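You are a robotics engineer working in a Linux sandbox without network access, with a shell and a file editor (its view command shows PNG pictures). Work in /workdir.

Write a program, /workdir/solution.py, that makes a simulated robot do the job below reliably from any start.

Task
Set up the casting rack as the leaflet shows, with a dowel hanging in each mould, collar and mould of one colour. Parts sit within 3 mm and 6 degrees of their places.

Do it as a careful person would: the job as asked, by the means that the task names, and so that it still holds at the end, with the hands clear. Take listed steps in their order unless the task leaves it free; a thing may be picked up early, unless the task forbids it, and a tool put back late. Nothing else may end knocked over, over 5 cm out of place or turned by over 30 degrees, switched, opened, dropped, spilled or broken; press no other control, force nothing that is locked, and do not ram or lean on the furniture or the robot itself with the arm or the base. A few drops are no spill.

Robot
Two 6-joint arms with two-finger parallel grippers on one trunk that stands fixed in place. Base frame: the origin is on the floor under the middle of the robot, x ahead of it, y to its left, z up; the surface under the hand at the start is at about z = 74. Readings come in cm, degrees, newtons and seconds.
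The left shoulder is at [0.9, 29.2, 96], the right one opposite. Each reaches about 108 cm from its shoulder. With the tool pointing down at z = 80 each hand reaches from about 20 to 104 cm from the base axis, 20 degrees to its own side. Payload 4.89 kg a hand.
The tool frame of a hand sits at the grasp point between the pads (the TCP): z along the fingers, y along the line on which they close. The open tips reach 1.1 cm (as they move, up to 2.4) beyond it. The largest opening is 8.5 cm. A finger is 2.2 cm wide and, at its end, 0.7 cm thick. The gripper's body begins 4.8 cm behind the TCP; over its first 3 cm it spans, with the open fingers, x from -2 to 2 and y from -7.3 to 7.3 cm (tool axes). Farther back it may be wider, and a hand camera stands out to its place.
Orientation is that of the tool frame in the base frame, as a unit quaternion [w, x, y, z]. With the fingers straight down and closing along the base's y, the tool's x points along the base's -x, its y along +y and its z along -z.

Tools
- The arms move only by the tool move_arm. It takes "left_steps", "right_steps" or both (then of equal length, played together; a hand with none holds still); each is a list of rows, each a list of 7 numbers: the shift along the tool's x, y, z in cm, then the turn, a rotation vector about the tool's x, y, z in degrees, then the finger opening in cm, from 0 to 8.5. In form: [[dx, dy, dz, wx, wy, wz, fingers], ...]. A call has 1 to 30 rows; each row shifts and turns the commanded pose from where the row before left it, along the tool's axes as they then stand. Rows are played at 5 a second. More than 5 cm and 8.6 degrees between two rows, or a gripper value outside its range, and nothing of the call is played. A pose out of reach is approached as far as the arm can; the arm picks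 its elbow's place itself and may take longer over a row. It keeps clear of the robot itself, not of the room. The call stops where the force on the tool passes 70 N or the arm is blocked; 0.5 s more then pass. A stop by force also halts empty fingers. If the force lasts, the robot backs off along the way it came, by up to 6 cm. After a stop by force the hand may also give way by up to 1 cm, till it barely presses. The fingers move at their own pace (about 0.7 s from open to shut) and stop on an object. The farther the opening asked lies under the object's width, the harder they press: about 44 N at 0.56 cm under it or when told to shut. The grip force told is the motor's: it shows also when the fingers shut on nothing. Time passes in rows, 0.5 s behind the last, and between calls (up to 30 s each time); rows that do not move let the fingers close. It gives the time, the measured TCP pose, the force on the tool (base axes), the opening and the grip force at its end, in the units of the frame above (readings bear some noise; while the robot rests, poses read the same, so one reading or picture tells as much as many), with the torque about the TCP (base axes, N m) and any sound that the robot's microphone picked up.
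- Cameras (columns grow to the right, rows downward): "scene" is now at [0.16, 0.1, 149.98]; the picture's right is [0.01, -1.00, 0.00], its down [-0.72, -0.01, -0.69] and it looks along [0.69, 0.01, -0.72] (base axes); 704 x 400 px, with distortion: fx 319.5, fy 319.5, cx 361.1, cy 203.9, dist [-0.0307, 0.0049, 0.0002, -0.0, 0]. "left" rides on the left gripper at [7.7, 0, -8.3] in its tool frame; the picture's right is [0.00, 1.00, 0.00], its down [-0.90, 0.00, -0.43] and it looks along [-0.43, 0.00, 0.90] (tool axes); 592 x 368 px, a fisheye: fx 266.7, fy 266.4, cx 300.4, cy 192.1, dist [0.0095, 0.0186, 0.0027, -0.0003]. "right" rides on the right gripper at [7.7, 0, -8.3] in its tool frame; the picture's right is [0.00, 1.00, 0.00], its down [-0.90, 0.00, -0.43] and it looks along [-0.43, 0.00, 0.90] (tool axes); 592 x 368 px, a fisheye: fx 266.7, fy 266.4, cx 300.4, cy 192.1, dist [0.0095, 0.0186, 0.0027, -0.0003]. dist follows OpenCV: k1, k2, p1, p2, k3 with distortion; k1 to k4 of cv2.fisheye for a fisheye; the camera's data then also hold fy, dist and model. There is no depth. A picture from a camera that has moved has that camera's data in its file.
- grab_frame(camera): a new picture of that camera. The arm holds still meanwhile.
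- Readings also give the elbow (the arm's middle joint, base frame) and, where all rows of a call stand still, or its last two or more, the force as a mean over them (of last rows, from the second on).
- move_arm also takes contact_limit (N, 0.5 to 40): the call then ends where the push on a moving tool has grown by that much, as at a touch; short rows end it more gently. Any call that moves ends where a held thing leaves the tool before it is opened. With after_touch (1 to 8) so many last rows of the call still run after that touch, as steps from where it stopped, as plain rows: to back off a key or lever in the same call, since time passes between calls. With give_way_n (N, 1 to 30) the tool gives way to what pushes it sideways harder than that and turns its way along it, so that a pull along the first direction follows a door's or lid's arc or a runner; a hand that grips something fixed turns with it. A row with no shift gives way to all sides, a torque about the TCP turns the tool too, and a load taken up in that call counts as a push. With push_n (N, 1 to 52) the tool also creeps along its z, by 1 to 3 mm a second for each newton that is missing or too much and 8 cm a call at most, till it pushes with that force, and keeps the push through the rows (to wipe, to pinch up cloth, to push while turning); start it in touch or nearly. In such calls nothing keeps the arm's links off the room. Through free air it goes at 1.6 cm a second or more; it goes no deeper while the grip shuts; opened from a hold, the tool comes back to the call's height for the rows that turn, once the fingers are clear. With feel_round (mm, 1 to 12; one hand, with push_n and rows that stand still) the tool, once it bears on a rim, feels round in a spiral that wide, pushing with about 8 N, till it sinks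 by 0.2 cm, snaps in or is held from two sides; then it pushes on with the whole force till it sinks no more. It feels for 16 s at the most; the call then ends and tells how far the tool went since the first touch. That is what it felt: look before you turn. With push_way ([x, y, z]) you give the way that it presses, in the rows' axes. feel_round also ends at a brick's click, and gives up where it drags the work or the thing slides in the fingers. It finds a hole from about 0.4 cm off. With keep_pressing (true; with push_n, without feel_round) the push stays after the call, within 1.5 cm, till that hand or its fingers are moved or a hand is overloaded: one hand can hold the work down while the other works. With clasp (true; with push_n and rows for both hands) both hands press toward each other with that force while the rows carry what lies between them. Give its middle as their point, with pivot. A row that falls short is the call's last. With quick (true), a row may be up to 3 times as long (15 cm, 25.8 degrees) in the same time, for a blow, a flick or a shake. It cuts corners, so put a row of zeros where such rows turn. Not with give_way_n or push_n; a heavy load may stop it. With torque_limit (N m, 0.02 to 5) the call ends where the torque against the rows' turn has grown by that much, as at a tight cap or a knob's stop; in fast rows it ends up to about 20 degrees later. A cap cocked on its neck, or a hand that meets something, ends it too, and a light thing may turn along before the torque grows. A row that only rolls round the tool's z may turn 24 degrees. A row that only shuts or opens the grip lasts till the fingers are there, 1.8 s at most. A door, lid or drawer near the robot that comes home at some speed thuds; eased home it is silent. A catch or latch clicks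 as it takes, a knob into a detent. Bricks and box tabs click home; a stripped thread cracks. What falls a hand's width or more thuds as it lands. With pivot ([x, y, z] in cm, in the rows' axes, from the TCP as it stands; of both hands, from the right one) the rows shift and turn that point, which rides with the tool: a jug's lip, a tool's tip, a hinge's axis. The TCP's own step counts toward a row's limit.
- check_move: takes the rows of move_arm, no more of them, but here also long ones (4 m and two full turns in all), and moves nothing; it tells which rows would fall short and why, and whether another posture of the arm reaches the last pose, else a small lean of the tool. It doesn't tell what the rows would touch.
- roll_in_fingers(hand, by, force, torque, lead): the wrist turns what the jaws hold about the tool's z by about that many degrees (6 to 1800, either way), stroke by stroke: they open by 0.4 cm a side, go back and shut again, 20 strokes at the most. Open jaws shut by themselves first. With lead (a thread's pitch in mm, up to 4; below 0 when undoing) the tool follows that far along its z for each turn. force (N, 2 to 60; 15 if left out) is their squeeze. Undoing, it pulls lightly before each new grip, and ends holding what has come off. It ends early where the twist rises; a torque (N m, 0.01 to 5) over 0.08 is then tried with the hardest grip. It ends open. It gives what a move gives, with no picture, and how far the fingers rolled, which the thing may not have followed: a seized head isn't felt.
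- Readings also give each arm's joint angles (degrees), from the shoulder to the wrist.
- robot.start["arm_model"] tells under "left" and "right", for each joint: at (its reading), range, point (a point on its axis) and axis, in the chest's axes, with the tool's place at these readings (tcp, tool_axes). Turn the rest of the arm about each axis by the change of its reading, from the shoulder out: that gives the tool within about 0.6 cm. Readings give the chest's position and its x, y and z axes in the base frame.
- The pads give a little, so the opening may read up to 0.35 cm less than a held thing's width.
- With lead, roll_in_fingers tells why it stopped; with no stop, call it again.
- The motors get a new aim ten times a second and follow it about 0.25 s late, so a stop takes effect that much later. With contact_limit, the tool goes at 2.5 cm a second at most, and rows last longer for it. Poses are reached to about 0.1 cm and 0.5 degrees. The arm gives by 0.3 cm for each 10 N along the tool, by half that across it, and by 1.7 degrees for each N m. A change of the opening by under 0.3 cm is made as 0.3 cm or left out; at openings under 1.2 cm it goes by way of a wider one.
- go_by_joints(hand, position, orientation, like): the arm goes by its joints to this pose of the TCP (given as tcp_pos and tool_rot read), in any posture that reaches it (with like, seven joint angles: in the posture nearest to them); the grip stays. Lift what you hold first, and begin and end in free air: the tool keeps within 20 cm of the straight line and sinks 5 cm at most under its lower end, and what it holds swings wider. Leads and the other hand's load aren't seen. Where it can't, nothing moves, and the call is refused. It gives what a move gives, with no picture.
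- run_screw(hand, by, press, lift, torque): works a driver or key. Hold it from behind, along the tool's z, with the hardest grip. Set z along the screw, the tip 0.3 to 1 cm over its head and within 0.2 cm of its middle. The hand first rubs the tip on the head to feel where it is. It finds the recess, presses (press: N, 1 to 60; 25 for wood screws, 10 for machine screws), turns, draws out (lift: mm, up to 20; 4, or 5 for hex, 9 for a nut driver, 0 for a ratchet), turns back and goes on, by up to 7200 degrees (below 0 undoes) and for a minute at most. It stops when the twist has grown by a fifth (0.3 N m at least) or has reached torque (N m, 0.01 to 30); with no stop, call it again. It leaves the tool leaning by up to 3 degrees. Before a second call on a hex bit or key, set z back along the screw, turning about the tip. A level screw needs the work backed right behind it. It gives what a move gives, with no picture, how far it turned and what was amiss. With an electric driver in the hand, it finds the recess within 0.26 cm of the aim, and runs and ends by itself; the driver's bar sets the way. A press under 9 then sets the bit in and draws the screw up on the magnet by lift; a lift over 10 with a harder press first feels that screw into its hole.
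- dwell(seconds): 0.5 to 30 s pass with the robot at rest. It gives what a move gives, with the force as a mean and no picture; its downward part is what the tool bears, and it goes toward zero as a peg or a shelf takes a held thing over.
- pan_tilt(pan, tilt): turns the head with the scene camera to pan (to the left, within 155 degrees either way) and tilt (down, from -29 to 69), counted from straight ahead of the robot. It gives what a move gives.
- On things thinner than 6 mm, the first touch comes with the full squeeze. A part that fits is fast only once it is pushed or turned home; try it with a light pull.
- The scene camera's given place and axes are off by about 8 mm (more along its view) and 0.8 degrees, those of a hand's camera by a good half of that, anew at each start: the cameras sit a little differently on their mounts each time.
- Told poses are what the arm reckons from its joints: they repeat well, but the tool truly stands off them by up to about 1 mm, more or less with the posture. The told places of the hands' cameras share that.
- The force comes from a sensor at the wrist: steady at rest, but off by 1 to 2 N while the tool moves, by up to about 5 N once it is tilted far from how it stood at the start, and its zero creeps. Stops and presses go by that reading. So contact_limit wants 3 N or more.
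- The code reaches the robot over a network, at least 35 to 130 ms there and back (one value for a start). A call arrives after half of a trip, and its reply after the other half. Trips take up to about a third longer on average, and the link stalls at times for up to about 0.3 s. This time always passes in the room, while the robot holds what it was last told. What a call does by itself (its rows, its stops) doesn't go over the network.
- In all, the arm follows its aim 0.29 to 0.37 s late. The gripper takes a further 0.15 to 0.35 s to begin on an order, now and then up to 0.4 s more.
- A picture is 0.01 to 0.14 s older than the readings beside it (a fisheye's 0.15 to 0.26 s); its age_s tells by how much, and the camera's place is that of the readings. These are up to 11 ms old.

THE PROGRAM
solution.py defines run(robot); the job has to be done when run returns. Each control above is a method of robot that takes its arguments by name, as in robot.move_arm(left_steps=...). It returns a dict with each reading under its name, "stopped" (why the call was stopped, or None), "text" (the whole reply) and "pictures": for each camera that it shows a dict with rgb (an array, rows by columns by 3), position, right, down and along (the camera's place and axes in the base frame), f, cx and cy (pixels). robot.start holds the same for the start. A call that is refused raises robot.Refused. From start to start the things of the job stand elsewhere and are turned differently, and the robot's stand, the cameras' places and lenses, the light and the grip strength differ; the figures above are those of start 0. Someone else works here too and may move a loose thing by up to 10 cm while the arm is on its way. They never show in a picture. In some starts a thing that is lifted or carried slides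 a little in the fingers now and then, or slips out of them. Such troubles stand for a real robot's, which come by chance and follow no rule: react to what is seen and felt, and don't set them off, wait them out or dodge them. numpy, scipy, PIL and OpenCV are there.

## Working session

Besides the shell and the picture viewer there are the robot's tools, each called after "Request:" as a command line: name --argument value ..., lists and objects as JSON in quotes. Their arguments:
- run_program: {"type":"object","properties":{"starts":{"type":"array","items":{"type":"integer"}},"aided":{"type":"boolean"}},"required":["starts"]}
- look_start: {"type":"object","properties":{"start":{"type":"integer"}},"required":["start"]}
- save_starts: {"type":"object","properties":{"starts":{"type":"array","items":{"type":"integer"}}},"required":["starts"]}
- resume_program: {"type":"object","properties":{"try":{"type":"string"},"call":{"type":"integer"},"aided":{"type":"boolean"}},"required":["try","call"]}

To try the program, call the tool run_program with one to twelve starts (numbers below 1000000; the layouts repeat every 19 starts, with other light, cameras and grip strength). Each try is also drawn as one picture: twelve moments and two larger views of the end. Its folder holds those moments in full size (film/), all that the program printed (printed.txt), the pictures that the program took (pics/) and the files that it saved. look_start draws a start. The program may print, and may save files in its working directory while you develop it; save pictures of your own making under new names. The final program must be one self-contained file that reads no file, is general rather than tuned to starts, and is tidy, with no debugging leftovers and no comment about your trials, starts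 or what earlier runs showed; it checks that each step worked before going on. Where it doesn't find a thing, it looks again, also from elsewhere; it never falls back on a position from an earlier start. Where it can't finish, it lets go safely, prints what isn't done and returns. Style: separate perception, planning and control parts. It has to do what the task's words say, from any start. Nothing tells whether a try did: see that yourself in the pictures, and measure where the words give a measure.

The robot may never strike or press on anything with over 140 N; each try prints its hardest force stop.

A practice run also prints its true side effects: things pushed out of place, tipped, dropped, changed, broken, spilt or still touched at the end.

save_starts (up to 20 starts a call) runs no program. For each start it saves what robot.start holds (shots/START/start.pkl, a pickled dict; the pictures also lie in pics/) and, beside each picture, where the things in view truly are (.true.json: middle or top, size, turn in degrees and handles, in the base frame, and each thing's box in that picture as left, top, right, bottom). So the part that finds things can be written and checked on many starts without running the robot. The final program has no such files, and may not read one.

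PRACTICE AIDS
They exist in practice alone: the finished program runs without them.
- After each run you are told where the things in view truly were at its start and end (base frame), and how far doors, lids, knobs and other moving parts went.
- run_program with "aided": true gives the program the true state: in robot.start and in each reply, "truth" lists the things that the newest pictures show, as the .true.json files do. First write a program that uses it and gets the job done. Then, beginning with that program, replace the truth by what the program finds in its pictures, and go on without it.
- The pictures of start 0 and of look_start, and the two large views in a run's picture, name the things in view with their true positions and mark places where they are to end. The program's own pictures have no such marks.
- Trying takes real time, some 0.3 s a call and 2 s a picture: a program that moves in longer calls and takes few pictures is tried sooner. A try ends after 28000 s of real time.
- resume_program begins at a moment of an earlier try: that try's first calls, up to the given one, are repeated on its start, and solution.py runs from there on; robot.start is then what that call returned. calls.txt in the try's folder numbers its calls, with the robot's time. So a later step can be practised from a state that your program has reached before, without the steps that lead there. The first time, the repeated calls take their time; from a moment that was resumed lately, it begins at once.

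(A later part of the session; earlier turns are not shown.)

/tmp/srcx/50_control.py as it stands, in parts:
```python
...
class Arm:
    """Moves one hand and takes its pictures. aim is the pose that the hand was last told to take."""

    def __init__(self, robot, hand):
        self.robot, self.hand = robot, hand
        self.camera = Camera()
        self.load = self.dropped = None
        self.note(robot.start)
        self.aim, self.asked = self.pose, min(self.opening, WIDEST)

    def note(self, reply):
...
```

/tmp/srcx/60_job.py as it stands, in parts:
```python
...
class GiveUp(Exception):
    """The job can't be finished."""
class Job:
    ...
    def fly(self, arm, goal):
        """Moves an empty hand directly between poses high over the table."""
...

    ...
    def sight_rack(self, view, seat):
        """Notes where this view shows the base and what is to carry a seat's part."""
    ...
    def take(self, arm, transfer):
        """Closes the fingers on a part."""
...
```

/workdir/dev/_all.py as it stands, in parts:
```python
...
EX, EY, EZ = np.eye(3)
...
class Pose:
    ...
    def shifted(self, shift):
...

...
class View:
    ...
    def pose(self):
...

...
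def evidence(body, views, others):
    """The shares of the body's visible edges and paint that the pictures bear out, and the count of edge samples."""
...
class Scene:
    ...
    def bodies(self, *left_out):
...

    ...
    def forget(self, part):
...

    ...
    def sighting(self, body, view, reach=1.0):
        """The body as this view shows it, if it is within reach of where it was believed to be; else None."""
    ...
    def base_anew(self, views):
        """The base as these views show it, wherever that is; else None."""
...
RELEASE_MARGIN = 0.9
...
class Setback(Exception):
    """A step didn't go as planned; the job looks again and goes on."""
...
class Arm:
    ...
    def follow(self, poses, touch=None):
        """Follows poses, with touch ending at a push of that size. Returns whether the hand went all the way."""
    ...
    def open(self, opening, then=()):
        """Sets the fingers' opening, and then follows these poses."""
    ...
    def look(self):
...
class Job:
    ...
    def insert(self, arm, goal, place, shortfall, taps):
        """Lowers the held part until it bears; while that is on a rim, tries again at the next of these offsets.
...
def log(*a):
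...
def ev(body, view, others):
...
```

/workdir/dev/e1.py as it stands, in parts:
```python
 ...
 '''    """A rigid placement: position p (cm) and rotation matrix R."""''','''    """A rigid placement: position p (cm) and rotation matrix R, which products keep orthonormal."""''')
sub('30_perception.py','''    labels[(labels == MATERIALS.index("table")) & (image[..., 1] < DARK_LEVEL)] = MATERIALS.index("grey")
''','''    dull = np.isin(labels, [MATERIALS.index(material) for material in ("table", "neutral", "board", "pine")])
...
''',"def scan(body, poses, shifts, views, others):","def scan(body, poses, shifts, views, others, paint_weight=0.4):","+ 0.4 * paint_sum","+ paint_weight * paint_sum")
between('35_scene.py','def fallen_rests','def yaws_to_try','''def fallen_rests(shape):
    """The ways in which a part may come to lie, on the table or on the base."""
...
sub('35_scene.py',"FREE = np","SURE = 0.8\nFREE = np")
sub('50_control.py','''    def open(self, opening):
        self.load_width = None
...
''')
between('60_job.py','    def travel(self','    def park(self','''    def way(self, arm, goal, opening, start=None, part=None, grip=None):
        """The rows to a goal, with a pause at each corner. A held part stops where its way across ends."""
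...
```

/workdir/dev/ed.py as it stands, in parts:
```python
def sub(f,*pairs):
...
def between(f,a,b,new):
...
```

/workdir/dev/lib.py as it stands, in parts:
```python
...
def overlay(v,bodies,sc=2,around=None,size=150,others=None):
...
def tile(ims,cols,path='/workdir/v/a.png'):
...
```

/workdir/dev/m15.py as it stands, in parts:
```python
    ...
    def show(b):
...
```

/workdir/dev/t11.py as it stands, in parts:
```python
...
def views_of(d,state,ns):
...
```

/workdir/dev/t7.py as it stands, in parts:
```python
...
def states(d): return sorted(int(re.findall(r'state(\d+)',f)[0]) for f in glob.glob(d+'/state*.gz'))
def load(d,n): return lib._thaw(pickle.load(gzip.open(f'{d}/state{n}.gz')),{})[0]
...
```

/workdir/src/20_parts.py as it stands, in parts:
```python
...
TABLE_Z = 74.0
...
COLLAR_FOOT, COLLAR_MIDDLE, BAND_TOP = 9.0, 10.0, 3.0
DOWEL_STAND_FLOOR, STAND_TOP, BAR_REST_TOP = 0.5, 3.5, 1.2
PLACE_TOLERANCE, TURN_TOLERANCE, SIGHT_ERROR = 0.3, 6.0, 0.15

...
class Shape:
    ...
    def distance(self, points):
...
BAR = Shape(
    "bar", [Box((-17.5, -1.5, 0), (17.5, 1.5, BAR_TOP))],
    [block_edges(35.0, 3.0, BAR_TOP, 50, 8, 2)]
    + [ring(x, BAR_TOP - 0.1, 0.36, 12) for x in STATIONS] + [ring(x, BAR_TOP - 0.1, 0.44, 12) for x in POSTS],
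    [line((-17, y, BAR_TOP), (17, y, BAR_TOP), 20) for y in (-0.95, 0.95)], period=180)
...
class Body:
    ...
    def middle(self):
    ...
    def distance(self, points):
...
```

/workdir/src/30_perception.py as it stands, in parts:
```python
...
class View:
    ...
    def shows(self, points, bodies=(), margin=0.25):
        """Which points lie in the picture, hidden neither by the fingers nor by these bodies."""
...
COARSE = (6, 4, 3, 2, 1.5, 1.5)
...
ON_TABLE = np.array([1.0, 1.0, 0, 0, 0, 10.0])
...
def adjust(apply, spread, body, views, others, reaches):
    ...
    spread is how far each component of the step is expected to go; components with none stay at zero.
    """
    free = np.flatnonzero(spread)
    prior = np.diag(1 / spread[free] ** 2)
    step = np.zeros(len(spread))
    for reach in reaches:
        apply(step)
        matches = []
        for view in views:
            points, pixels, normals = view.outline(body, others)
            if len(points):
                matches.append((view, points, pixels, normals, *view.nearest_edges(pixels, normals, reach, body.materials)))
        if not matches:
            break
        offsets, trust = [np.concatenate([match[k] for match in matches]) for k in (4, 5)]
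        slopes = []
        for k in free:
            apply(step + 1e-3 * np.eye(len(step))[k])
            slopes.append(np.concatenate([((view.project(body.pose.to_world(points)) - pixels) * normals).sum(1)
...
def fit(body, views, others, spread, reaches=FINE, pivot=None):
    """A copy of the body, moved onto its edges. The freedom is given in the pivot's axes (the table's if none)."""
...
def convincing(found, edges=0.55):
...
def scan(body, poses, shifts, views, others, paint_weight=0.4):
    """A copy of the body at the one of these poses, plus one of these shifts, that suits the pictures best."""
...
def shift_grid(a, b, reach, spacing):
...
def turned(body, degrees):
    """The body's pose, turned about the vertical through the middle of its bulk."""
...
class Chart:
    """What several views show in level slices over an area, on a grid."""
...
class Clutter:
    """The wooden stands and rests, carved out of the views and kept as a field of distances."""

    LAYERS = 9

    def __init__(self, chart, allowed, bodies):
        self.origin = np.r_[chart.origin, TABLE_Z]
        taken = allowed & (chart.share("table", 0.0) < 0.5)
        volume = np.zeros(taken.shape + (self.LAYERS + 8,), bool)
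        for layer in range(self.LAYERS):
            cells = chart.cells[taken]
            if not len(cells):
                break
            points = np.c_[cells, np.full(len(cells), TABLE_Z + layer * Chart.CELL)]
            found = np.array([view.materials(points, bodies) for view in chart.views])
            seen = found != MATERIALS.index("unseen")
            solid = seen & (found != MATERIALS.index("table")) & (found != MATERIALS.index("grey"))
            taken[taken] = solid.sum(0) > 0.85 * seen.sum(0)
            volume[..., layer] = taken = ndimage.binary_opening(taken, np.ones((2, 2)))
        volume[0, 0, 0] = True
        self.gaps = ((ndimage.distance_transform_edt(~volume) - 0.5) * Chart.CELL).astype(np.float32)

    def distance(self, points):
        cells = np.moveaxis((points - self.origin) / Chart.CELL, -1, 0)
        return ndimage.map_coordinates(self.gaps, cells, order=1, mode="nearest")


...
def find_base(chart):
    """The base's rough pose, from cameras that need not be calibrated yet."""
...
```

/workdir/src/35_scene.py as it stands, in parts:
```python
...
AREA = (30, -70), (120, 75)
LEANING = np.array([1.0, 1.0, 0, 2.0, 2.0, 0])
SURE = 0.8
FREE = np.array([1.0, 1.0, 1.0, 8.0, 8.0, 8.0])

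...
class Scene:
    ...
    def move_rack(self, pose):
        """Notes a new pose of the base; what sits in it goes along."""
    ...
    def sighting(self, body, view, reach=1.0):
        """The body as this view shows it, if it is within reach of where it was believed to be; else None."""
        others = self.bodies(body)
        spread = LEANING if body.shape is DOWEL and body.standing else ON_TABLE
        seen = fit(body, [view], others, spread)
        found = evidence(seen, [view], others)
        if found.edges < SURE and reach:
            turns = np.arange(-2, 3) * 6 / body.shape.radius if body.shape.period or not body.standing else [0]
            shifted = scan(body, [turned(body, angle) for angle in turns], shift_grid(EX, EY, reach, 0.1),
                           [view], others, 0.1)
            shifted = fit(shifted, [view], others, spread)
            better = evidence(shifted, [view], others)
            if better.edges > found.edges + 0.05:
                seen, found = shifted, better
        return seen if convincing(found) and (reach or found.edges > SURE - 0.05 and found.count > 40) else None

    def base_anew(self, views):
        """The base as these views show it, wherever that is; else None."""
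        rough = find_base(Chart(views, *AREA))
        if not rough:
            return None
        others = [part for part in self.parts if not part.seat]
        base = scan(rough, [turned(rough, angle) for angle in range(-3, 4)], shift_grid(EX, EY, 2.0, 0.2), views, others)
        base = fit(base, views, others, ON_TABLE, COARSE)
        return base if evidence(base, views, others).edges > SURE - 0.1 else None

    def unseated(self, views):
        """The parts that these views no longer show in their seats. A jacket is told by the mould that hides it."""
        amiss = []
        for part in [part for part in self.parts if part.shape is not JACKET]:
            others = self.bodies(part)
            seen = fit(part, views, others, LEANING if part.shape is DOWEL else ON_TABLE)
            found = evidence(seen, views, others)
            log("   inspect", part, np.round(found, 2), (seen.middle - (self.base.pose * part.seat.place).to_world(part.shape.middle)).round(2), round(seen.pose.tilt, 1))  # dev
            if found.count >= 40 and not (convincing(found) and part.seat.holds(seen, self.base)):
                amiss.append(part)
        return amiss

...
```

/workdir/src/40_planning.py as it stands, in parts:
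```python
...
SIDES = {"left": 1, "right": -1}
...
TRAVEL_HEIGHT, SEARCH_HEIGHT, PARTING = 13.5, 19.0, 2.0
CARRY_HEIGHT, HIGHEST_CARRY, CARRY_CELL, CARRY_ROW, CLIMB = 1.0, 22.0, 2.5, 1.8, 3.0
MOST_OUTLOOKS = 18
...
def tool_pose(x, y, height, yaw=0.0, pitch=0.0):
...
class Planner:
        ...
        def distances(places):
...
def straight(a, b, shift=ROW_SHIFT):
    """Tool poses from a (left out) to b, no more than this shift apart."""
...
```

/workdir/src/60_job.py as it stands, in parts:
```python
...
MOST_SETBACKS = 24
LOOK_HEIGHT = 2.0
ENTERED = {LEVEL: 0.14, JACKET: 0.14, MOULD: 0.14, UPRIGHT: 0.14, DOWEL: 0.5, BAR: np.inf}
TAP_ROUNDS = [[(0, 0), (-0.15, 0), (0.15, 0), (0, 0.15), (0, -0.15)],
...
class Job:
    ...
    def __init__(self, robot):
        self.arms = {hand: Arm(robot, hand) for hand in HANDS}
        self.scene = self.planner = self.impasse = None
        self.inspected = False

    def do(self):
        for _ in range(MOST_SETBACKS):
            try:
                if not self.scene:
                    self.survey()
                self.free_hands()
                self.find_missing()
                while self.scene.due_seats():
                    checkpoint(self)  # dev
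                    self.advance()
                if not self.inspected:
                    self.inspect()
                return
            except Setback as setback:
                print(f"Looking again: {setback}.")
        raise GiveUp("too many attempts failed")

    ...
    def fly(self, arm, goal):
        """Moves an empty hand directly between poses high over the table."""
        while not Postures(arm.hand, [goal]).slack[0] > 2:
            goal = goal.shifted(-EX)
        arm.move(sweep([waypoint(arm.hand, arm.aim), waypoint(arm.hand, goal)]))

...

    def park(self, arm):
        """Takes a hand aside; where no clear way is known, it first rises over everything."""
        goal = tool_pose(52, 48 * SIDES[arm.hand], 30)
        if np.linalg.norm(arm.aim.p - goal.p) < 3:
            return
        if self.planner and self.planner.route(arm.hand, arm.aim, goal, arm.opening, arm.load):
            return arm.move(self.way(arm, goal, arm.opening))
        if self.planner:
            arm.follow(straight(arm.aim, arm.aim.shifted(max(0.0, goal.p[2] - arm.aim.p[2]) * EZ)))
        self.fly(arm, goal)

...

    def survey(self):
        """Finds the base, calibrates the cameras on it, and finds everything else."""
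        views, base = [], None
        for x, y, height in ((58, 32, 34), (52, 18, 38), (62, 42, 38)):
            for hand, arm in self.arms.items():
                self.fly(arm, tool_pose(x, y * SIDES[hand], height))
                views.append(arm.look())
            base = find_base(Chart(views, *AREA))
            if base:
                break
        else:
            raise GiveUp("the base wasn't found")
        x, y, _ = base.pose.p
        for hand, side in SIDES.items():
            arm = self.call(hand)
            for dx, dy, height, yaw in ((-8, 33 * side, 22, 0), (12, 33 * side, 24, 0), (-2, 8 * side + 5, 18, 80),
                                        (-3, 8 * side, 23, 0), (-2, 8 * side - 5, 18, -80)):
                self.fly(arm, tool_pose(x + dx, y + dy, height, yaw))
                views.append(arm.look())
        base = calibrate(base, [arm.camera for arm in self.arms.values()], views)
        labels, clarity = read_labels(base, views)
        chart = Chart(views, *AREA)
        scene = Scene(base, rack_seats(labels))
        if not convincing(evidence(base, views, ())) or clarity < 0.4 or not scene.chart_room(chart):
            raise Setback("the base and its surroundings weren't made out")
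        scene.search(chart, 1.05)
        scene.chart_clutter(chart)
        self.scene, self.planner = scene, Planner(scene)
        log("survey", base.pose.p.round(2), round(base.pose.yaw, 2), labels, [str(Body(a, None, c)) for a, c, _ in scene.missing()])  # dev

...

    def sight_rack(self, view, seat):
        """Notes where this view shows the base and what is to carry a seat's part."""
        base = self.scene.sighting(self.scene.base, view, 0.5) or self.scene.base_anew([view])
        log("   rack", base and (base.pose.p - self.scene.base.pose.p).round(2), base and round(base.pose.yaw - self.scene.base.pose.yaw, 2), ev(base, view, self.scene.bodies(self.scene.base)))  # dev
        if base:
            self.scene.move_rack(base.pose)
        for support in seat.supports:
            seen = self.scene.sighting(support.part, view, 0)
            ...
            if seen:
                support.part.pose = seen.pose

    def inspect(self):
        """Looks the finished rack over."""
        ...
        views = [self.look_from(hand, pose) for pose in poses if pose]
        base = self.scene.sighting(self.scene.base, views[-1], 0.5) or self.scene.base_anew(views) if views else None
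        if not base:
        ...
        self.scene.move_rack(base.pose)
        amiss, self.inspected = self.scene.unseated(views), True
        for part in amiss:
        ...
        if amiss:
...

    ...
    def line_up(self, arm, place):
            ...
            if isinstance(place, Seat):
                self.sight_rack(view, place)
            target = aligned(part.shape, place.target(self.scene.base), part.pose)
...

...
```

```bash
cd /workdir; cat > /tmp/a.py <<'EOF'
import sys; sys.path.insert(0,'/workdir/dev')
from t11 import *
st,calls=pickle.load(open('runs/037_start35/calls.pkl','rb'))
for n in range(129,144):
    name,kw,r=calls[n-1]
    if name=='move_arm': print(n,name,r['t'],r['left_tcp_pos'],r['left_force'],r['stopped'],len(kw.get('left_steps',[])),len(kw.get('right_steps',[])),r['text'][:0], [k for k in r if 'sound' in k])
sc,vs=views_of('runs/037_start35','runs/037_start35/state131.gz',[131,133,135,139,142,151])
for v in vs:
    b=sc.sighting(sc.base,v,0.5); c=sc.base_anew([v]); print(v.n,b and (b.pose.p.round(2),b.pose.yaw),c and (c.pose.p.round(2),c.pose.yaw))
tile([overlay(v,[sc.base],sc=1,others=[]) for v in vs],3)
EOF
rm -f v/a.png; python3 /tmp/a.py
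```

```text
129 move_arm 1190.7 [67.59, 23.97, 83.4] [-1.0, -0.1, -3.6] None 17 0  []
130 move_arm 1194.3 [67.54, 23.96, 92.33] [-0.7, 0.2, -3.9] None 11 0  []
132 move_arm 1200.4 [51.49, -20.95, 89.78] [-0.1, -1.1, -0.2] None 22 0  []
134 move_arm 1207.6 [51.74, -20.92, 76.56] [0.7, -0.8, 0.0] None 20 0  []
136 move_arm 1209.6 [51.74, -20.92, 76.56] [0.3, -1.3, -0.1] None 2 0  []
137 move_arm 1219.4 [61.77, 6.01, 85.61] [0.2, -0.6, -1.7] None 30 0  []
138 move_arm 1221.8 [67.92, 5.12, 91.32] [-0.1, -0.8, -1.2] None 8 0  []
140 move_arm 1226.6 [67.86, 5.15, 88.27] [0.1, -1.1, 1.2] stopped in row 16 (left hand): the force on the tool changed by as much as was asked; the commanded pose now lies on the row's line, as far along as the tool got 22 0  []
141 move_arm 1228.6 [67.85, 5.14, 91.24] [0.2, -0.9, -1.5] None 6 0  []
143 move_arm 1233.4 [67.86, 4.88, 88.28] [-0.1, -0.5, 1.1] stopped in row 16 (left hand): the force on the tool changed by as much as was asked; the commanded pose now lies on the row's line, as far along as the tool got 22 0  []
131 (array([67.88,  2.91, 74.  ]), -89.34903796476712) None
133 (array([68. ,  2.9, 74. ]), -89.32115632670846) None
135 None None
139 None None
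142 None None
151 None None
```

View /workdir/v/a.png

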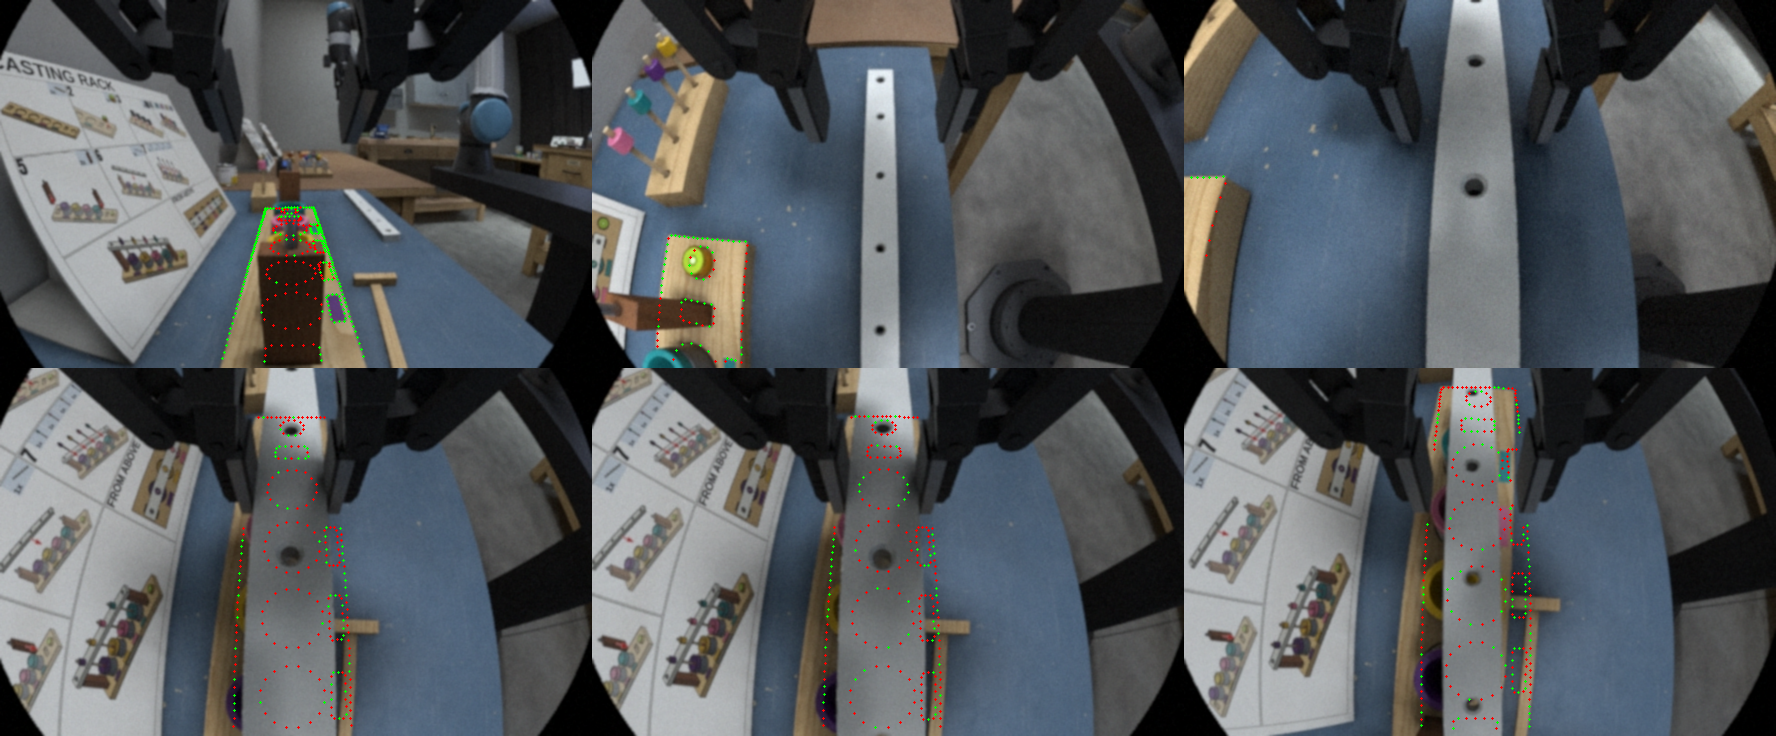

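```bash
cd /workdir; for d in 010_start5 018_start27 027_start27 028_start27; do echo == $d; grep -B3 -A3 "rack None" runs/$d/printed.txt | cut -c1-140; done; grep -h " rack \[" runs/0[2-3]*/printed.txt runs/01[3-9]*/printed.txt | sed 's/.* e0/0/;s/ p/ /;s/ n/ /' | sort -n | head -12
```

```text
== 010_start5
[210]    grip 1.78 1.81 [-0.9  0.3  1.2]
[213]    scores [0.99 0.94 0.9  0.89]
[213]    held [-0.19  0.01 -0.02 -0.02  0.66 -0.01] e0.92 p0.97 n80
[213]    rack None None None
[213]    support [ 0.03 -0.04  0.  ] e0.97 p0.97 n86
[213]    error [0.07 0.16 0.07]
[215]    lowered 0 0 0.04 [-0.5 -0.7  1.8]
== 018_start27
[198]    scores [0.92 0.95 0.94 0.94]
[198]    band 0.0 0.53
[198]    held [ 0.32  0.    0.01 -0.23 -2.94 -0.  ] e0.82 p0.97 n74
[198]    rack None None None
[198]    support [-0.05  0.13  0.  ] e0.96 p0.96 n65
[198]    error [0.18 0.26 0.12]
[200]    lowered 0 0 0.11 [0.8 3.3 3.3]
== 027_start27
[182]    grip 3.6 3.6 [-0.8 -0.5  1.3]
[185]    scores [0.98 0.94 0.91 0.84]
[185]    held [-0.02 -0.03  0.   -0.17  0.12  0.02] e0.92 p0.98 n73
[185]    rack None None None
[185]    error [0.02 0.06 0.03]
[186]    lowered 0 0 2.06 [ 0.4 -0.2  1.6]
[187]    lowered -0.15 0 2.04 [0.6 0.6 2.7]
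--
[190]    lowered 0 -0.15 2.07 [ 1.1 -0.2  1. ]
[192]    scores [0.99 0.95 0.92 0.76]
[192]    held [-0.   -0.02 -0.   -0.1   0.   -0.03] e0.92 p0.98 n73
[192]    rack None None None
[192]    error [0.14 0.09 0.11]
[193]    lowered 0 0 2.04 [0.6 0.2 2. ]
[194]    lowered -0.14 0.14 2.04 [0.3 0.3 2.7]
--
[199]    lowered 0.3 0 2.04 [ 0.7 -0.9  1.3]
[201]    scores [0.97 0.93 0.9  0.9 ]
[201]    held [ 0.01  0.02 -0.    0.14 -0.06 -0.04] e0.90 p0.98 n73
[201]    rack None None None
[201]    error [0.12 0.66 0.03]
[202]    lowered 0 0 2.06 [0.9 0.3 1.9]
[203]    lowered 0 0.3 2.06 [ 0.3 -0.3  1.7]
== 028_start27
[95]    grip 3.6 3.6 [ 0.7 -0.8 -0.3]
[98]    scores [0.92 0.92 0.89 0.89]
[98]    held [-0.07  0.03 -0.    0.37  0.25 -0.07] e0.88 p0.98 n73
[98]    rack None None None
[98]    error [0.12 0.05 0.04]
[99]    lowered 0 0 0.07 [ 0.4 -0.2  5.9]
[101]    rack [-0.02  0.03  0.  ] 0.14 e0.90 p0.97 n27
0.84 0.98 78
0.88 0.98 101
0.90 0.88 26
0.90 0.95 39
0.90 0.97 102
0.90 0.97 27
0.90 0.98 148
0.92 0.98 120
0.92 0.98 123
0.92 0.98 128
0.92 0.98 130
0.92 0.98 133
```

```bash
cd /workdir; grep -H "^Looking" runs/010_start5/printed.txt runs/011*/printed.txt runs/012*/printed.txt runs/013*/printed.txt runs/020*/printed.txt runs/021*/printed.txt runs/022*/printed.txt runs/025*/printed.txt runs/026*/printed.txt runs/009*/printed.txt| cut -c1-150; cat dev/lib.py
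```

```text
runs/010_start5/printed.txt:Looking again: the yellow mould isn't where it was.
runs/010_start5/printed.txt:Looking again: the upright didn't go in.
runs/012_start21/printed.txt:Looking again: the jacket isn't where it was.
runs/012_start21/printed.txt:Looking again: the jacket no longer shows in its place.
runs/012_start22/printed.txt:Looking again: the teal dowel doesn't sit in its place.
runs/012_start22/printed.txt:Looking again: the purple dowel no longer shows in its place.
runs/012_start22/printed.txt:Looking again: there is no clear way.
runs/012_start22/printed.txt:Looking again: the right arm was stopped on its way.
runs/012_start22/printed.txt:Looking again: there is no clear way.
runs/012_start22/printed.txt:Looking again: there is no clear way.
runs/012_start22/printed.txt:Looking again: the yellow dowel has shifted.
runs/012_start22/printed.txt:Looking again: there is no clear way.
runs/012_start22/printed.txt:Looking again: the pink dowel has shifted.
runs/012_start22/printed.txt:Looking again: there is no clear way.
runs/012_start22/printed.txt:Looking again: the teal dowel isn't where it was.
runs/012_start22/printed.txt:Looking again: the bar has shifted.
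runs/012_start22/printed.txt:Looking again: the bar didn't go in.
runs/012_start22/printed.txt:Looking again: the bar didn't go in.
runs/012_start22/printed.txt:Looking again: the bar didn't go in.
runs/012_start22/printed.txt:Looking again: the bar didn't go in.
runs/012_start22/printed.txt:Looking again: the bar didn't go in.
runs/012_start22/printed.txt:Looking again: the bar didn't go in.
runs/012_start22/printed.txt:Looking again: the purple dowel isn't where it was.
runs/012_start22/printed.txt:Looking again: the teal dowel isn't where it was.
runs/012_start22/printed.txt:Looking again: the bar wasn't gripped.
runs/012_start22/printed.txt:Looking again: the left arm was stopped on its way.
runs/012_start22/printed.txt:Looking again: the left arm was stopped on its way.
runs/012_start22/printed.txt:Looking again: the left arm was stopped on its way.
runs/013_start26/printed.txt:Looking again: there is no clear way.
runs/013_start26/printed.txt:Looking again: there is no clear way.
runs/013_start26/printed.txt:Looking again: there is no clear way.
runs/013_start26/printed.txt:Looking again: there is no clear way.
runs/013_start26/printed.txt:Looking again: there is no clear way.
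runs/013_start26/printed.txt:Looking again: there is no clear way.
runs/013_start26/printed.txt:Looking again: there is no clear way.
runs/013_start26/printed.txt:Looking again: there is no clear way.
runs/013_start26/printed.txt:Looking again: there is no clear way.
runs/013_start26/printed.txt:Looking again: there is no clear way.
runs/013_start26/printed.txt:Looking again: there is no clear way.
runs/013_start26/printed.txt:Looking again: there is no clear way.
runs/013_start26/printed.txt:Looking again: there is no clear way.
runs/013_start26/printed.txt:Looking again: there is no clear way.
runs/013_start26/printed.txt:Looking again: there is no clear way.
runs/013_start26/printed.txt:Looking again: there is no clear way.
runs/013_start26/printed.txt:Looking again: there is no clear way.
runs/013_start26/printed.txt:Looking again: there is no clear way.
runs/013_start26/printed.txt:Looking again: there is no clear way.
runs/013_start26/printed.txt:Looking again: there is no clear way.
runs/013_start26/printed.txt:Looking again: there is no clear way.
runs/013_start26/printed.txt:Looking again: there is no clear way.
runs/013_start26/printed.txt:Looking again: there is no clear way.
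runs/013_start26/printed.txt:Looking again: there is no clear way.
runs/020_start30/printed.txt:Looking again: the teal mould isn't where it was.
runs/020_start30/printed.txt:Looking again: no way was found to bring the upright to its place.
runs/021_start30/printed.txt:Looking again: the purple dowel slipped out of the fingers.
runs/021_start30/printed.txt:Looking again: no way was found to bring the purple dowel to its place.
runs/025_start32/printed.txt:Looking again: the spirit level slipped out of the fingers.
runs/025_start32/printed.txt:Looking again: no way was found to bring the spirit level to its place.
runs/025_start33/printed.txt:Looking again: the spirit level slipped out of the fingers.
runs/025_start33/printed.txt:Looking again: the jacket slipped out of the fingers.
runs/025_start33/printed.txt:Looking again: no way was found to bring the jacket to its place.
runs/026_start32/printed.txt:Looking again: the purple mould slipped out of the fingers.
runs/009_start0/printed.txt:Looking again: the upright slipped out of the fingers.
import glob,pickle,time,sys,os
_src=''.join(open(f).read()+'\n\n' for f in sorted(glob.glob(os.environ.get('SRC','/workdir/src')+'/*.py')))
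_src+=open('/workdir/dev/hook.py').read().replace("_json.loads('''@OPT@''')",'{}')+'\ndef checkpoint(job): pass\n'
open('/workdir/dev/_all.py','w').write(_src)
import time as _t; _t.sleep=lambda s:None
exec(compile(_src,'/workdir/dev/_all.py','exec'))
PAL=dict(table=(200,120,60),grey=(60,60,60),neutral=(130,130,130),pine=(120,200,240),board=(90,120,150),walnut=(20,40,140),lime=(0,255,0),yellow=(0,230,255),teal=(180,180,0),purple=(160,0,120),pink=(180,100,255),white=(255,255,255),unseen=(0,0,0))
def labimg(v): return np.array([PAL[m] for m in MATERIALS],np.uint8)[v.labels][::-1,::-1]
def overlay(v,bodies,sc=2,around=None,size=150,others=None):
    im=cv2.resize(np.clip(v.image[...,::-1],0,255).astype(np.uint8),None,fx=sc,fy=sc,interpolation=cv2.INTER_CUBIC)
    for b in bodies:
        p,u,n=v.outline(b,[o for o in (bodies if others is None else others) if o is not b])
        if not len(u): continue
        off,w=v.nearest_edges(u,n,2,b.materials)
        for a,o,ww in zip(u,off,w): cv2.circle(im,tuple(np.round((a+.5)*sc-.5).astype(int).tolist()),1,(0,255,0) if ww>.3 and abs(o)<1 else (0,0,255),-1)
    if around is not None:
        x,y=(v.project(np.array(around,float))*sc).astype(int); h=int(size*sc/2)
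        x=np.clip(x,0,im.shape[1]); y=np.clip(y,0,im.shape[0])
        im=cv2.copyMakeBorder(im,h,h,h,h,0)[y:y+2*h,x:x+2*h]
    return np.ascontiguousarray(im[::-1,::-1])
def tile(ims,cols,path='/workdir/v/a.png'):
    h=max(i.shape[0] for i in ims); w=max(i.shape[1] for i in ims)
    ims=[cv2.copyMakeBorder(np.ascontiguousarray(i),0,h-i.shape[0],0,w-i.shape[1],0) for i in ims]
    while len(ims)%cols: ims.append(ims[0]*0)
    cv2.imwrite(path,np.vstack([np.hstack(ims[i:i+cols]) for i in range(0,len(ims),cols)]))
def log(*a): print(f"[{getattr(sys.modules['lib'],'NCALL',0)}]",*a)
def ev(body, view, others):
    if not body: return None
    e = evidence(body, [view], others); return f"e{e.edges:.2f} p{e.paint:.2f} n{e.count}"
class End(BaseException): pass
class Replay:
    """feeds a recorded try to the present code, up to call `until`"""
    class Refused(Exception): pass
    def __init__(s,d,until=10**9):
        s.d=d; s.start,s.calls=pickle.load(open(d+'/calls.pkl','rb')); s.n=0; s.until=until; _OPT.clear(); _OPT.update(s.start.get('opt',{})); exec(_OPT.get('exec',''),globals())
    def picture(s,n):
        r=s.calls[n-1][2]; c=list(r['pictures'])[0]
        if os.path.exists(f'{s.d}/c{n}.png'): return c,dict(r['pictures'][c],rgb=cv2.imread(f'{s.d}/c{n}.png')[...,::-1].copy())
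        fs=sorted([f for f in glob.glob(s.d+'/pics/*.png') if '/000_' not in f],key=lambda f:int(os.path.basename(f).split('_')[0]))
        k=sum(x[0]=='grab_frame' for x in s.calls[:n-1])
        return c,dict(r['pictures'][c],rgb=cv2.imread(fs[k])[...,::-1].copy())
    def _next(s,name):
        if s.n>=min(s.until,len(s.calls)): raise End()
        nm,kw,r=s.calls[s.n]
        if nm!=name: print('replay diverged at',s.n+1,name,nm); raise End()
        s.n+=1; sys.modules['lib'].NCALL=s.n
        if nm=='grab_frame': c,p=s.picture(s.n); r=dict(r,pictures={c:p})
        return r
    def move_arm(s,**kw): return s._next('move_arm')
    def grab_frame(s,**kw): return s._next('grab_frame')
```

```bash
cd /workdir; cat > /tmp/a.py <<'EOF'
import sys; sys.path.insert(0,'/workdir/dev')
from t11 import *
ims=[]
for d,ns in (('010_start5',[213]),('018_start27',[198]),('027_start27',[185]),('028_start27',[98])):
    d='runs/'+d; s=max(x for x in states(d) if x<ns[0])
    sc,vs=views_of(d,f'{d}/state{s}.gz',ns)
    v=vs[0]; print(d,s,evidence(sc.base,[v],sc.bodies(sc.base)))
    ims.append(overlay(v,[sc.base],sc=1,others=sc.bodies()))
tile(ims,2)
EOF
rm -f v/a.png; python3 /tmp/a.py
```

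```text
runs/010_start5 204 Evidence(edges=np.float64(0.8095238095238095), paint=np.float64(0.8333333333333334), count=18)
runs/018_start27 190 Evidence(edges=np.float64(0.6666666666666666), paint=np.float64(0.5), count=9)
runs/027_start27 176 Evidence(edges=np.float64(0.3858771873064786), paint=np.float64(0.9285714285714286), count=27)
runs/028_start27 89 Evidence(edges=np.float64(0.3372029997706335), paint=np.float64(0.9285714285714286), count=27)
```

View /workdir/v/a.png

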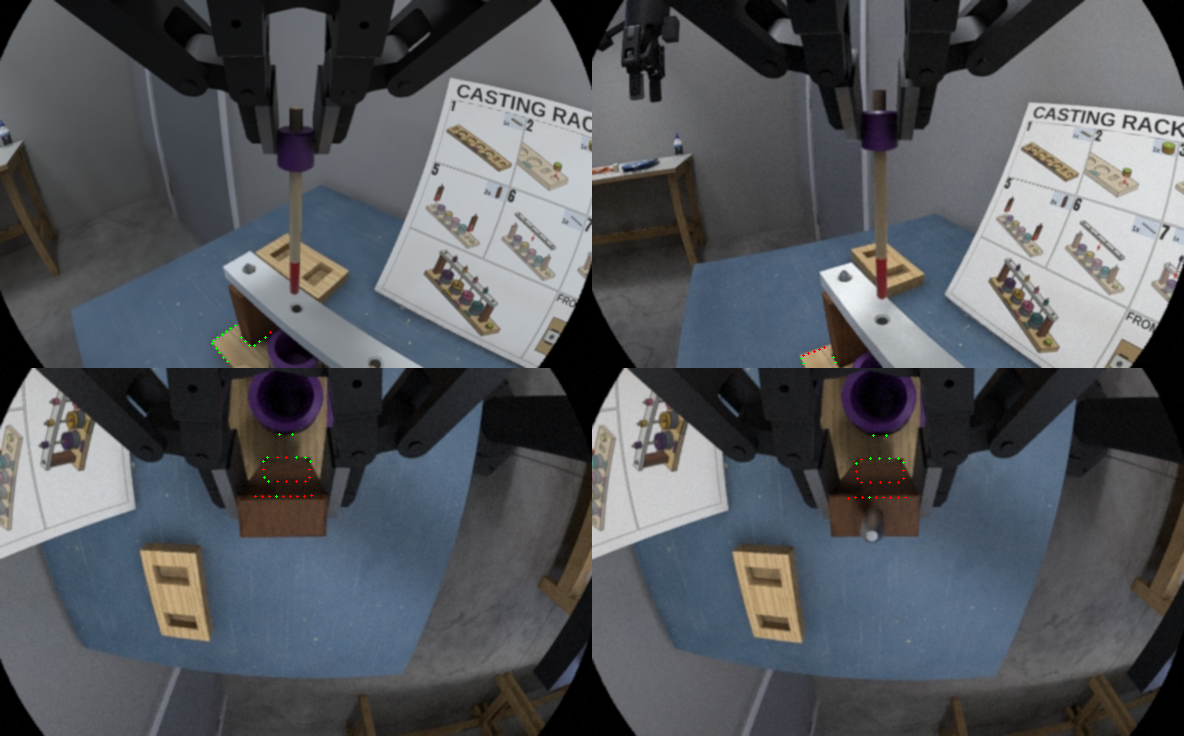

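```bash
cd /workdir; cat > /tmp/e.py <<'EOF'
import sys; sys.path.insert(0,'/workdir/dev')
from ed import *
sub('30_perception.py',
'''    """The wooden stands and rests, carved out of the views and kept as a field of distances."""
''','''    """The wooden stands and rests, carved out of the views and kept as a field of distances.

    The rest under a raised bar hardly shows, so all the room under that counts as taken.
    """
''',
'''        volume[0, 0, 0] = True
''','''        for bar in [body for body in bodies if body.shape is BAR and body.pose.p[2] > TABLE_Z + BAR_REST_TOP / 2]:
            under = bar.distance(np.dstack([chart.cells, np.full(taken.shape, bar.middle[2])])) < BAR_REST_OVERHANG
            volume[under, :1 + int(BAR_REST_TOP / Chart.CELL)] = True
        volume[0, 0, 0] = True
''')
sub('20_parts.py','DOWEL_STAND_FLOOR, STAND_TOP, BAR_REST_TOP = 0.5, 3.5, 1.2\n','DOWEL_STAND_FLOOR, STAND_TOP = 0.5, 3.5\nBAR_REST_TOP, BAR_REST_OVERHANG = 1.2, 1.5\n')
sub('40_planning.py','CARRY_CELL, CARRY_ROW, CLIMB = 1.0,','CARRY_CELL, CARRY_ROW, CLIMB = 1.5,')
between('35_scene.py','    def base_anew(self, views):','    def unseated(','''    def track_base(self, view):
        """Notes where this view shows the base. Returns False if it isn't there, though enough of it should show."""
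        base = self.sighting(self.base, view, 0.5)
        log("   rack", base and (base.pose.p - self.base.pose.p).round(2), base and round(base.pose.yaw - self.base.pose.yaw, 2), ev(base or self.base, view, self.bodies(self.base)))  # dev
        if base:
            self.move_rack(base.pose)
        return bool(base) or evidence(self.base, [view], self.bodies(self.base)).count < PLAIN_TO_SEE

    def refit_base(self, rough, views):
        """Notes where these views show the base, which is near the rough one. Returns whether they do."""
        self.move_rack(rough.pose)
        others = self.bodies(self.base)
        base = scan(rough, [turned(rough, angle) for angle in range(-3, 4)], shift_grid(EX, EY, 2.0, 0.2), views, others)
        self.move_rack(fit(base, views, others, ON_TABLE, COARSE).pose)
        self.move_rack(fit(self.base, views, others, ON_TABLE).pose)
        log("   anew", self.base.pose.p.round(2), round(self.base.pose.yaw, 2), np.round(evidence(self.base, views, others), 2))  # dev
        return convincing(evidence(self.base, views, others))

''')
sub('35_scene.py','SURE = 0.8\n','SURE, PLAIN_TO_SEE = 0.8, 40\n','found.count > 40)','found.count > PLAIN_TO_SEE)','found.count >= 40','found.count >= PLAIN_TO_SEE')
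sub('60_job.py','''        self.inspected = False

    def do''','''        self.inspected = self.base_lost = False

    def do''',
'''                    self.survey()
''','''                    self.survey()
                if self.base_lost:
                    self.find_base_again()
''',
'''    def park(self, arm):
''','''    def rise(self, arm):
        """Takes a hand straight up over everything."""
        arm.follow(straight(arm.aim, arm.aim.shifted(max(0.0, TABLE_Z + PARKING_HEIGHT - arm.aim.p[2]) * EZ)))

    def park(self, arm):
''',
'''48 * SIDES[arm.hand], 30)''','''48 * SIDES[arm.hand], PARKING_HEIGHT)''',
'''            arm.follow(straight(arm.aim, arm.aim.shifted(max(0.0, goal.p[2] - arm.aim.p[2]) * EZ)))
''','''            self.rise(arm)
''',
'LOOK_HEIGHT = 2.0\n','LOOK_HEIGHT, PARKING_HEIGHT = 2.0, 30.0\n',
'''        """Moves an empty hand directly''','''        """Moves a hand directly''')
between('60_job.py','    def survey(self):','        x, y, _ = base.pose.p\n','''    def overview(self):
        """Looks down on the table from both sides until the base shows. Returns its rough place and the views."""
        views = []
        for x, y, height in ((58, 32, 34), (52, 18, 38), (62, 42, 38)):
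            for hand, arm in self.arms.items():
                self.fly(arm, tool_pose(x, y * SIDES[hand], height))
                views.append(arm.look())
            base = find_base(Chart(views, *AREA))
            if base:
                return base, views
        raise GiveUp("the base wasn't found")

    def find_base_again(self):
        for arm in self.arms.values():
            self.rise(arm)
        if not self.scene.refit_base(*self.overview()):
            raise Setback("the base wasn't made out")
        self.base_lost = False

    def survey(self):
        """Finds the base, calibrates the cameras on it, and finds everything else."""
        base, views = self.overview()
''')
between('60_job.py','    def sight_rack(self, view, seat):','        for support in seat.supports:','''    def sight_rack(self, view, supports=()):
        """Notes where this view shows the base and the parts in these seats."""
        self.base_lost = not self.scene.track_base(view)
        if self.base_lost:
            raise Setback("the base isn't where it was")
''')
sub('60_job.py','        for support in seat.supports:','        for support in supports:','self.sight_rack(view, place)','self.sight_rack(view, place.supports)')
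between('60_job.py','        base = self.scene.sighting(self.scene.base, views[-1]','        amiss, self.inspected','''        for view in views:
            self.sight_rack(view)
''')
EOF
python3 /tmp/e.py; grep -n "def leave" -A22 src/60_job.py; grep -n "def inspect" -A16 src/60_job.py
```

```text
316:    def leave(self, arm, place, shortfall):
317-        """Lets go of the held part, and checks that it sits in its place."""
318-        part, scene = arm.load.part, self.scene
319-        part.pose = aligned(part.shape, place.target(scene.base), part.pose)
320-        tips = arm.aim.to_world(pad_corners(arm.opening))[:, 2].min()
321-        clear = risen(arm.aim, part.skin[:, 2].max() + shortfall + 2.5 - tips)
322-        arm.open(arm.load.width + RELEASE_MARGIN, straight(arm.aim, clear, 1.0))
323-        view = arm.look()
324-        if isinstance(place, Seat):
325-            self.sight_rack(view, place.supports)
326-        seen = scene.sighting(part, view, 0.5)
327-        log("   verify", seen and (seen.pose.p - place.target(scene.base).p).round(2), ev(seen, view, scene.bodies(part)))  # dev
328-        if not seen or isinstance(place, Seat) and not place.holds(seen, scene.base):
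329-            scene.forget(part)
330-            raise Setback(f"the {part} doesn't sit in its place")
331-        part.pose = seen.pose
332-        scene.settle()
333-
334-    def free_hands(self):
335-        """Sets down what a hand still holds, and raises the hands over the parts."""
336-        for arm in self.arms.values():
337-            if arm.load:
338-                self.unload(arm)
188:    def inspect(self):
189-        """Looks the finished rack over."""
190-        x, y, _ = self.scene.base.middle
191-        hand = HANDS[int(y < 0)]
192-        poses = [self.planner.viewpoint(hand, tool_pose(x - 12, y + aside, 24, pitch=25)) for aside in (9, -9)]
193-        views = [self.look_from(hand, pose) for pose in poses if pose]
194-        for view in views:
195-            self.sight_rack(view)
196-        amiss, self.inspected = self.scene.unseated(views), True
197-        for part in amiss:
198-            self.scene.forget(part)
199-        if amiss:
200-            raise Setback(f"the {amiss[0]} no longer shows in its place")
201-
202-    # -- Handling ------------------------------------------------------------
203-
204-    def advance(self):
```

```bash
cd /workdir; cat > /tmp/e.py <<'EOF'
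import sys; sys.path.insert(0,'/workdir/dev')
from ed import *
sub('60_job.py','''        arm.open(arm.load.width + RELEASE_MARGIN, straight(arm.aim, clear, 1.0))
''','''        arm.dropped = part
        arm.open(arm.load.width + RELEASE_MARGIN, straight(arm.aim, clear, 1.0))
''','''            scene.forget(part)
            raise Setback(f"the {part} doesn't sit in its place")
        part.pose = seen.pose
''','''            raise Setback(f"the {part} doesn't sit in its place")
        part.pose, arm.dropped = seen.pose, None
''','.dropped','.let_go')
sub('50_control.py','.dropped','.let_go','''aim is the pose that the hand was last told to take."""''','''

    aim is the pose that the hand was last told to take; let_go is a part that has left it and hasn't been seen since.
    """''','pictures. \n','pictures.\n')
EOF
python3 /tmp/e.py; sed -i 's/self.dropped/self.let_go/' dev/hook.py; python3 build.py --dev "state='/workdir/runs/037_start35/state131.gz',seats=1,exec='CARRY_HEIGHT=1.0'"
```

```text
2540 lines
```

Request:
resume_program --try "037_start35" --call 131

```text
start 35: the program ran to its end; ended at 960 s after 131 calls; force stops 1, the hardest at 76 N; side effects: none; picture: runs/038_start35/film.png
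truly, at the start (base frame, cm): casting rack base middle [67.9, 2.8, 75.1], turned -89.0 degrees; round spirit level middle [84.5, -41.0, 74.9], turned 81.0 degrees; mould jacket middle [53.5, 18.6, 75.7], turned -91.0 degrees; silicone mould middle [56.0, -38.1, 76.4], turned -49.0 degrees; collared dowel middle [74.8, -32.0, 80.4], turned 96.0 degrees; mould jacket middle [52.2, 39.6, 75.7], turned -159.0 degrees; silicone mould middle [65.2, -26.4, 76.4], turned -166.0 degrees; collared dowel middle [75.4, -36.0, 80.4], turned 96.0 degrees; mould jacket middle [54.9, 28.3, 75.7], turned -80.0 degrees; silicone mould middle [83.2, -30.3, 76.4], turned -19.0 degrees; collared dowel middle [74.1, -23.4, 80.4], turned 96.0 degrees; mould jacket middle [84.6, 29.7, 75.7], turned 70.0 degrees; silicone mould middle [47.8, -9.0, 76.4], turned -97.0 degrees; collared dowel middle [74.2, -27.6, 80.4], turned 96.0 degrees; rack upright middle [87.1, 41.4, 80.0], turned -77.0 degrees; rack upright middle [66.9, 39.3, 80.0], turned -34.0 degrees
truly, at the end (base frame, cm): casting rack base middle [69.6, 2.9, 75.1], turned -94.0 degrees; round spirit level middle [68.3, -15.1, 76.5], turned 91.0 degrees; mould jacket middle [62.0, 14.0, 75.7], turned -139.0 degrees; silicone mould middle [56.0, -38.1, 76.4], turned -49.0 degrees; collared dowel middle [74.8, -32.0, 80.4], turned 96.0 degrees; mould jacket middle [69.5, 1.8, 77.0], turned 153.0 degrees; silicone mould middle [65.2, -26.4, 76.4], turned -166.0 degrees; collared dowel middle [75.4, -36.0, 80.4], turned 96.0 degrees; mould jacket middle [69.0, -5.0, 77.0], turned -114.0 degrees; silicone mould middle [83.2, -30.3, 76.4], turned -19.0 degrees; collared dowel middle [74.1, -23.4, 80.4], turned 96.0 degrees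; mould jacket middle [73.5, 28.4, 77.7], turned 61.0 degrees; silicone mould middle [47.8, -8.5, 76.4], turned -86.0 degrees; collared dowel middle [74.2, -27.6, 80.4], turned 96.0 degrees; rack upright middle [87.1, 41.4, 80.0], turned -77.0 degrees; rack upright middle [70.2, 35.6, 76.3], turned 0.0 degrees
]
Looking again: the left arm was stopped on its way.
[18] bar False right 1.3 3.0 [55. -3. 78. 94.  0. -1.] 0.0
[20]    seen [-0.05 -0.01  0.  ] e0.98 p0.98 n148
[22]    seen [-0.05  0.04  0.  ] e0.97 p0.98 n96
[24]    grip 3.0 3.01 [0.4 0.1 0.3]
[26]    scores [1.   0.98 0.95 0.95]
[26]    held [-0.02  0.01  0.    0.02 -0.37  0.33] e0.95 p0.98 n85
[26]    rack None None e0.34 p0.50 n92
Looking again: the base isn't where it was.
[31]    anew [68.83  2.89 74.  ] -92.03 [  0.92   0.99 473.  ]
[34]    scores [1.04 1.   0.97 0.97]
[34]    held [-0.   -0.   -0.    0.   -0.3  -0.03] e0.97 p0.98 n85
[34]    error [0.27 0.1  0.25]
[35]    lowered 0 0 0.04 [0.5 0.4 0.6]
[37]    verify [ 0.06 -0.02  0.  ] e0.98 p0.98 n131
[39] bar False right 1.3 3.0 [55. -6. 78. 94.  0. -1.] 0.0
[41]    seen [ 0.05 -0.03  0.  ] e0.98 p0.99 n158
[43]    seen [-0.05  0.04  0.  ] e0.96 p0.98 n99
[45]    grip 3.0 3.01 [0.8 0.1 0.4]
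[47]    scores [1.04 1.   0.97 0.97]
[47]    held [ 0.01  0.02  0.    0.01 -0.18  0.29] e0.97 p0.98 n89
[47]    rack [0.71 0.08 0.  ] -2.12 e0.96 p0.97 n71
[47]    support None None
[47]    support None None
[47]    error [1.66 0.15 0.09]
[49]    scores [1.04 1.   0.97 0.97]
[49]    held [ 0.    0.   -0.    0.01 -0.1   0.01] e0.97 p0.98 n89
[49]    rack [ 0.   -0.01  0.  ] 0.03 e0.97 p0.90 n88
[49]    support None None
[49]    support None None
[49]    error [0.09 0.02 0.05]
[50]    lowered 0 0 -0.41 [ 0.5  0.4 -1.1]
[52]    rack [-0.03 -0.01  0.  ] -0.0 e0.98 p0.99 n136
[52]    support None None
[52]    support None None
[52]    verify None None
Looking again: the bar doesn't sit in its place.
[59]   find [('upright', array([70.8, 20.9, 80.7]), 0)] ['bar']
[66]   find [('upright', array([70.8, 20.9, 80.7]), 0)] ['bar']
[75]   find [('upright', array([70.8, 20.9, 80.7]), 0)] ['bar']
[83]    merit bar 1.13
[83]   find [('bar', array([79.9, -0.2, 75.6]), 86)] []
Looking again: no way was found to bring the bar to its place.
[89]   find [('upright', array([70.8, 20.9, 80.7]), 0)] ['bar']
[98]   find [('upright', array([70.8, 20.9, 80.7]), 0)] ['bar']
[106]   find [('upright', array([70.8, 20.9, 80.7]), 0)] ['bar']
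[114]   find [('upright', array([70.8, 20.9, 80.7]), 0)] ['bar']
[122]   find [('upright', array([70.8, 20.9, 80.7]), 0)] ['bar']
[130]   find [('upright', array([70.8, 20.9, 80.7]), 0)] ['bar']
Stopped: no way was found to bring the bar to its place.
Not done: bar, purple dowel, yellow dowel, pink dowel, teal dowel.
real time 698 cpu 152 calls 131
```

```bash
cd /workdir; sed -n '374,380p' runs/037_start35/calls.txt | cut -c1-140
```

```text
374 1190.7 s move_arm
375 1194.3 s move_arm
376 1194.7 s grab_frame
377 1200.4 s move_arm
378 1200.8 s grab_frame
379 1207.6 s move_arm
380 1208.0 s grab_frame
```

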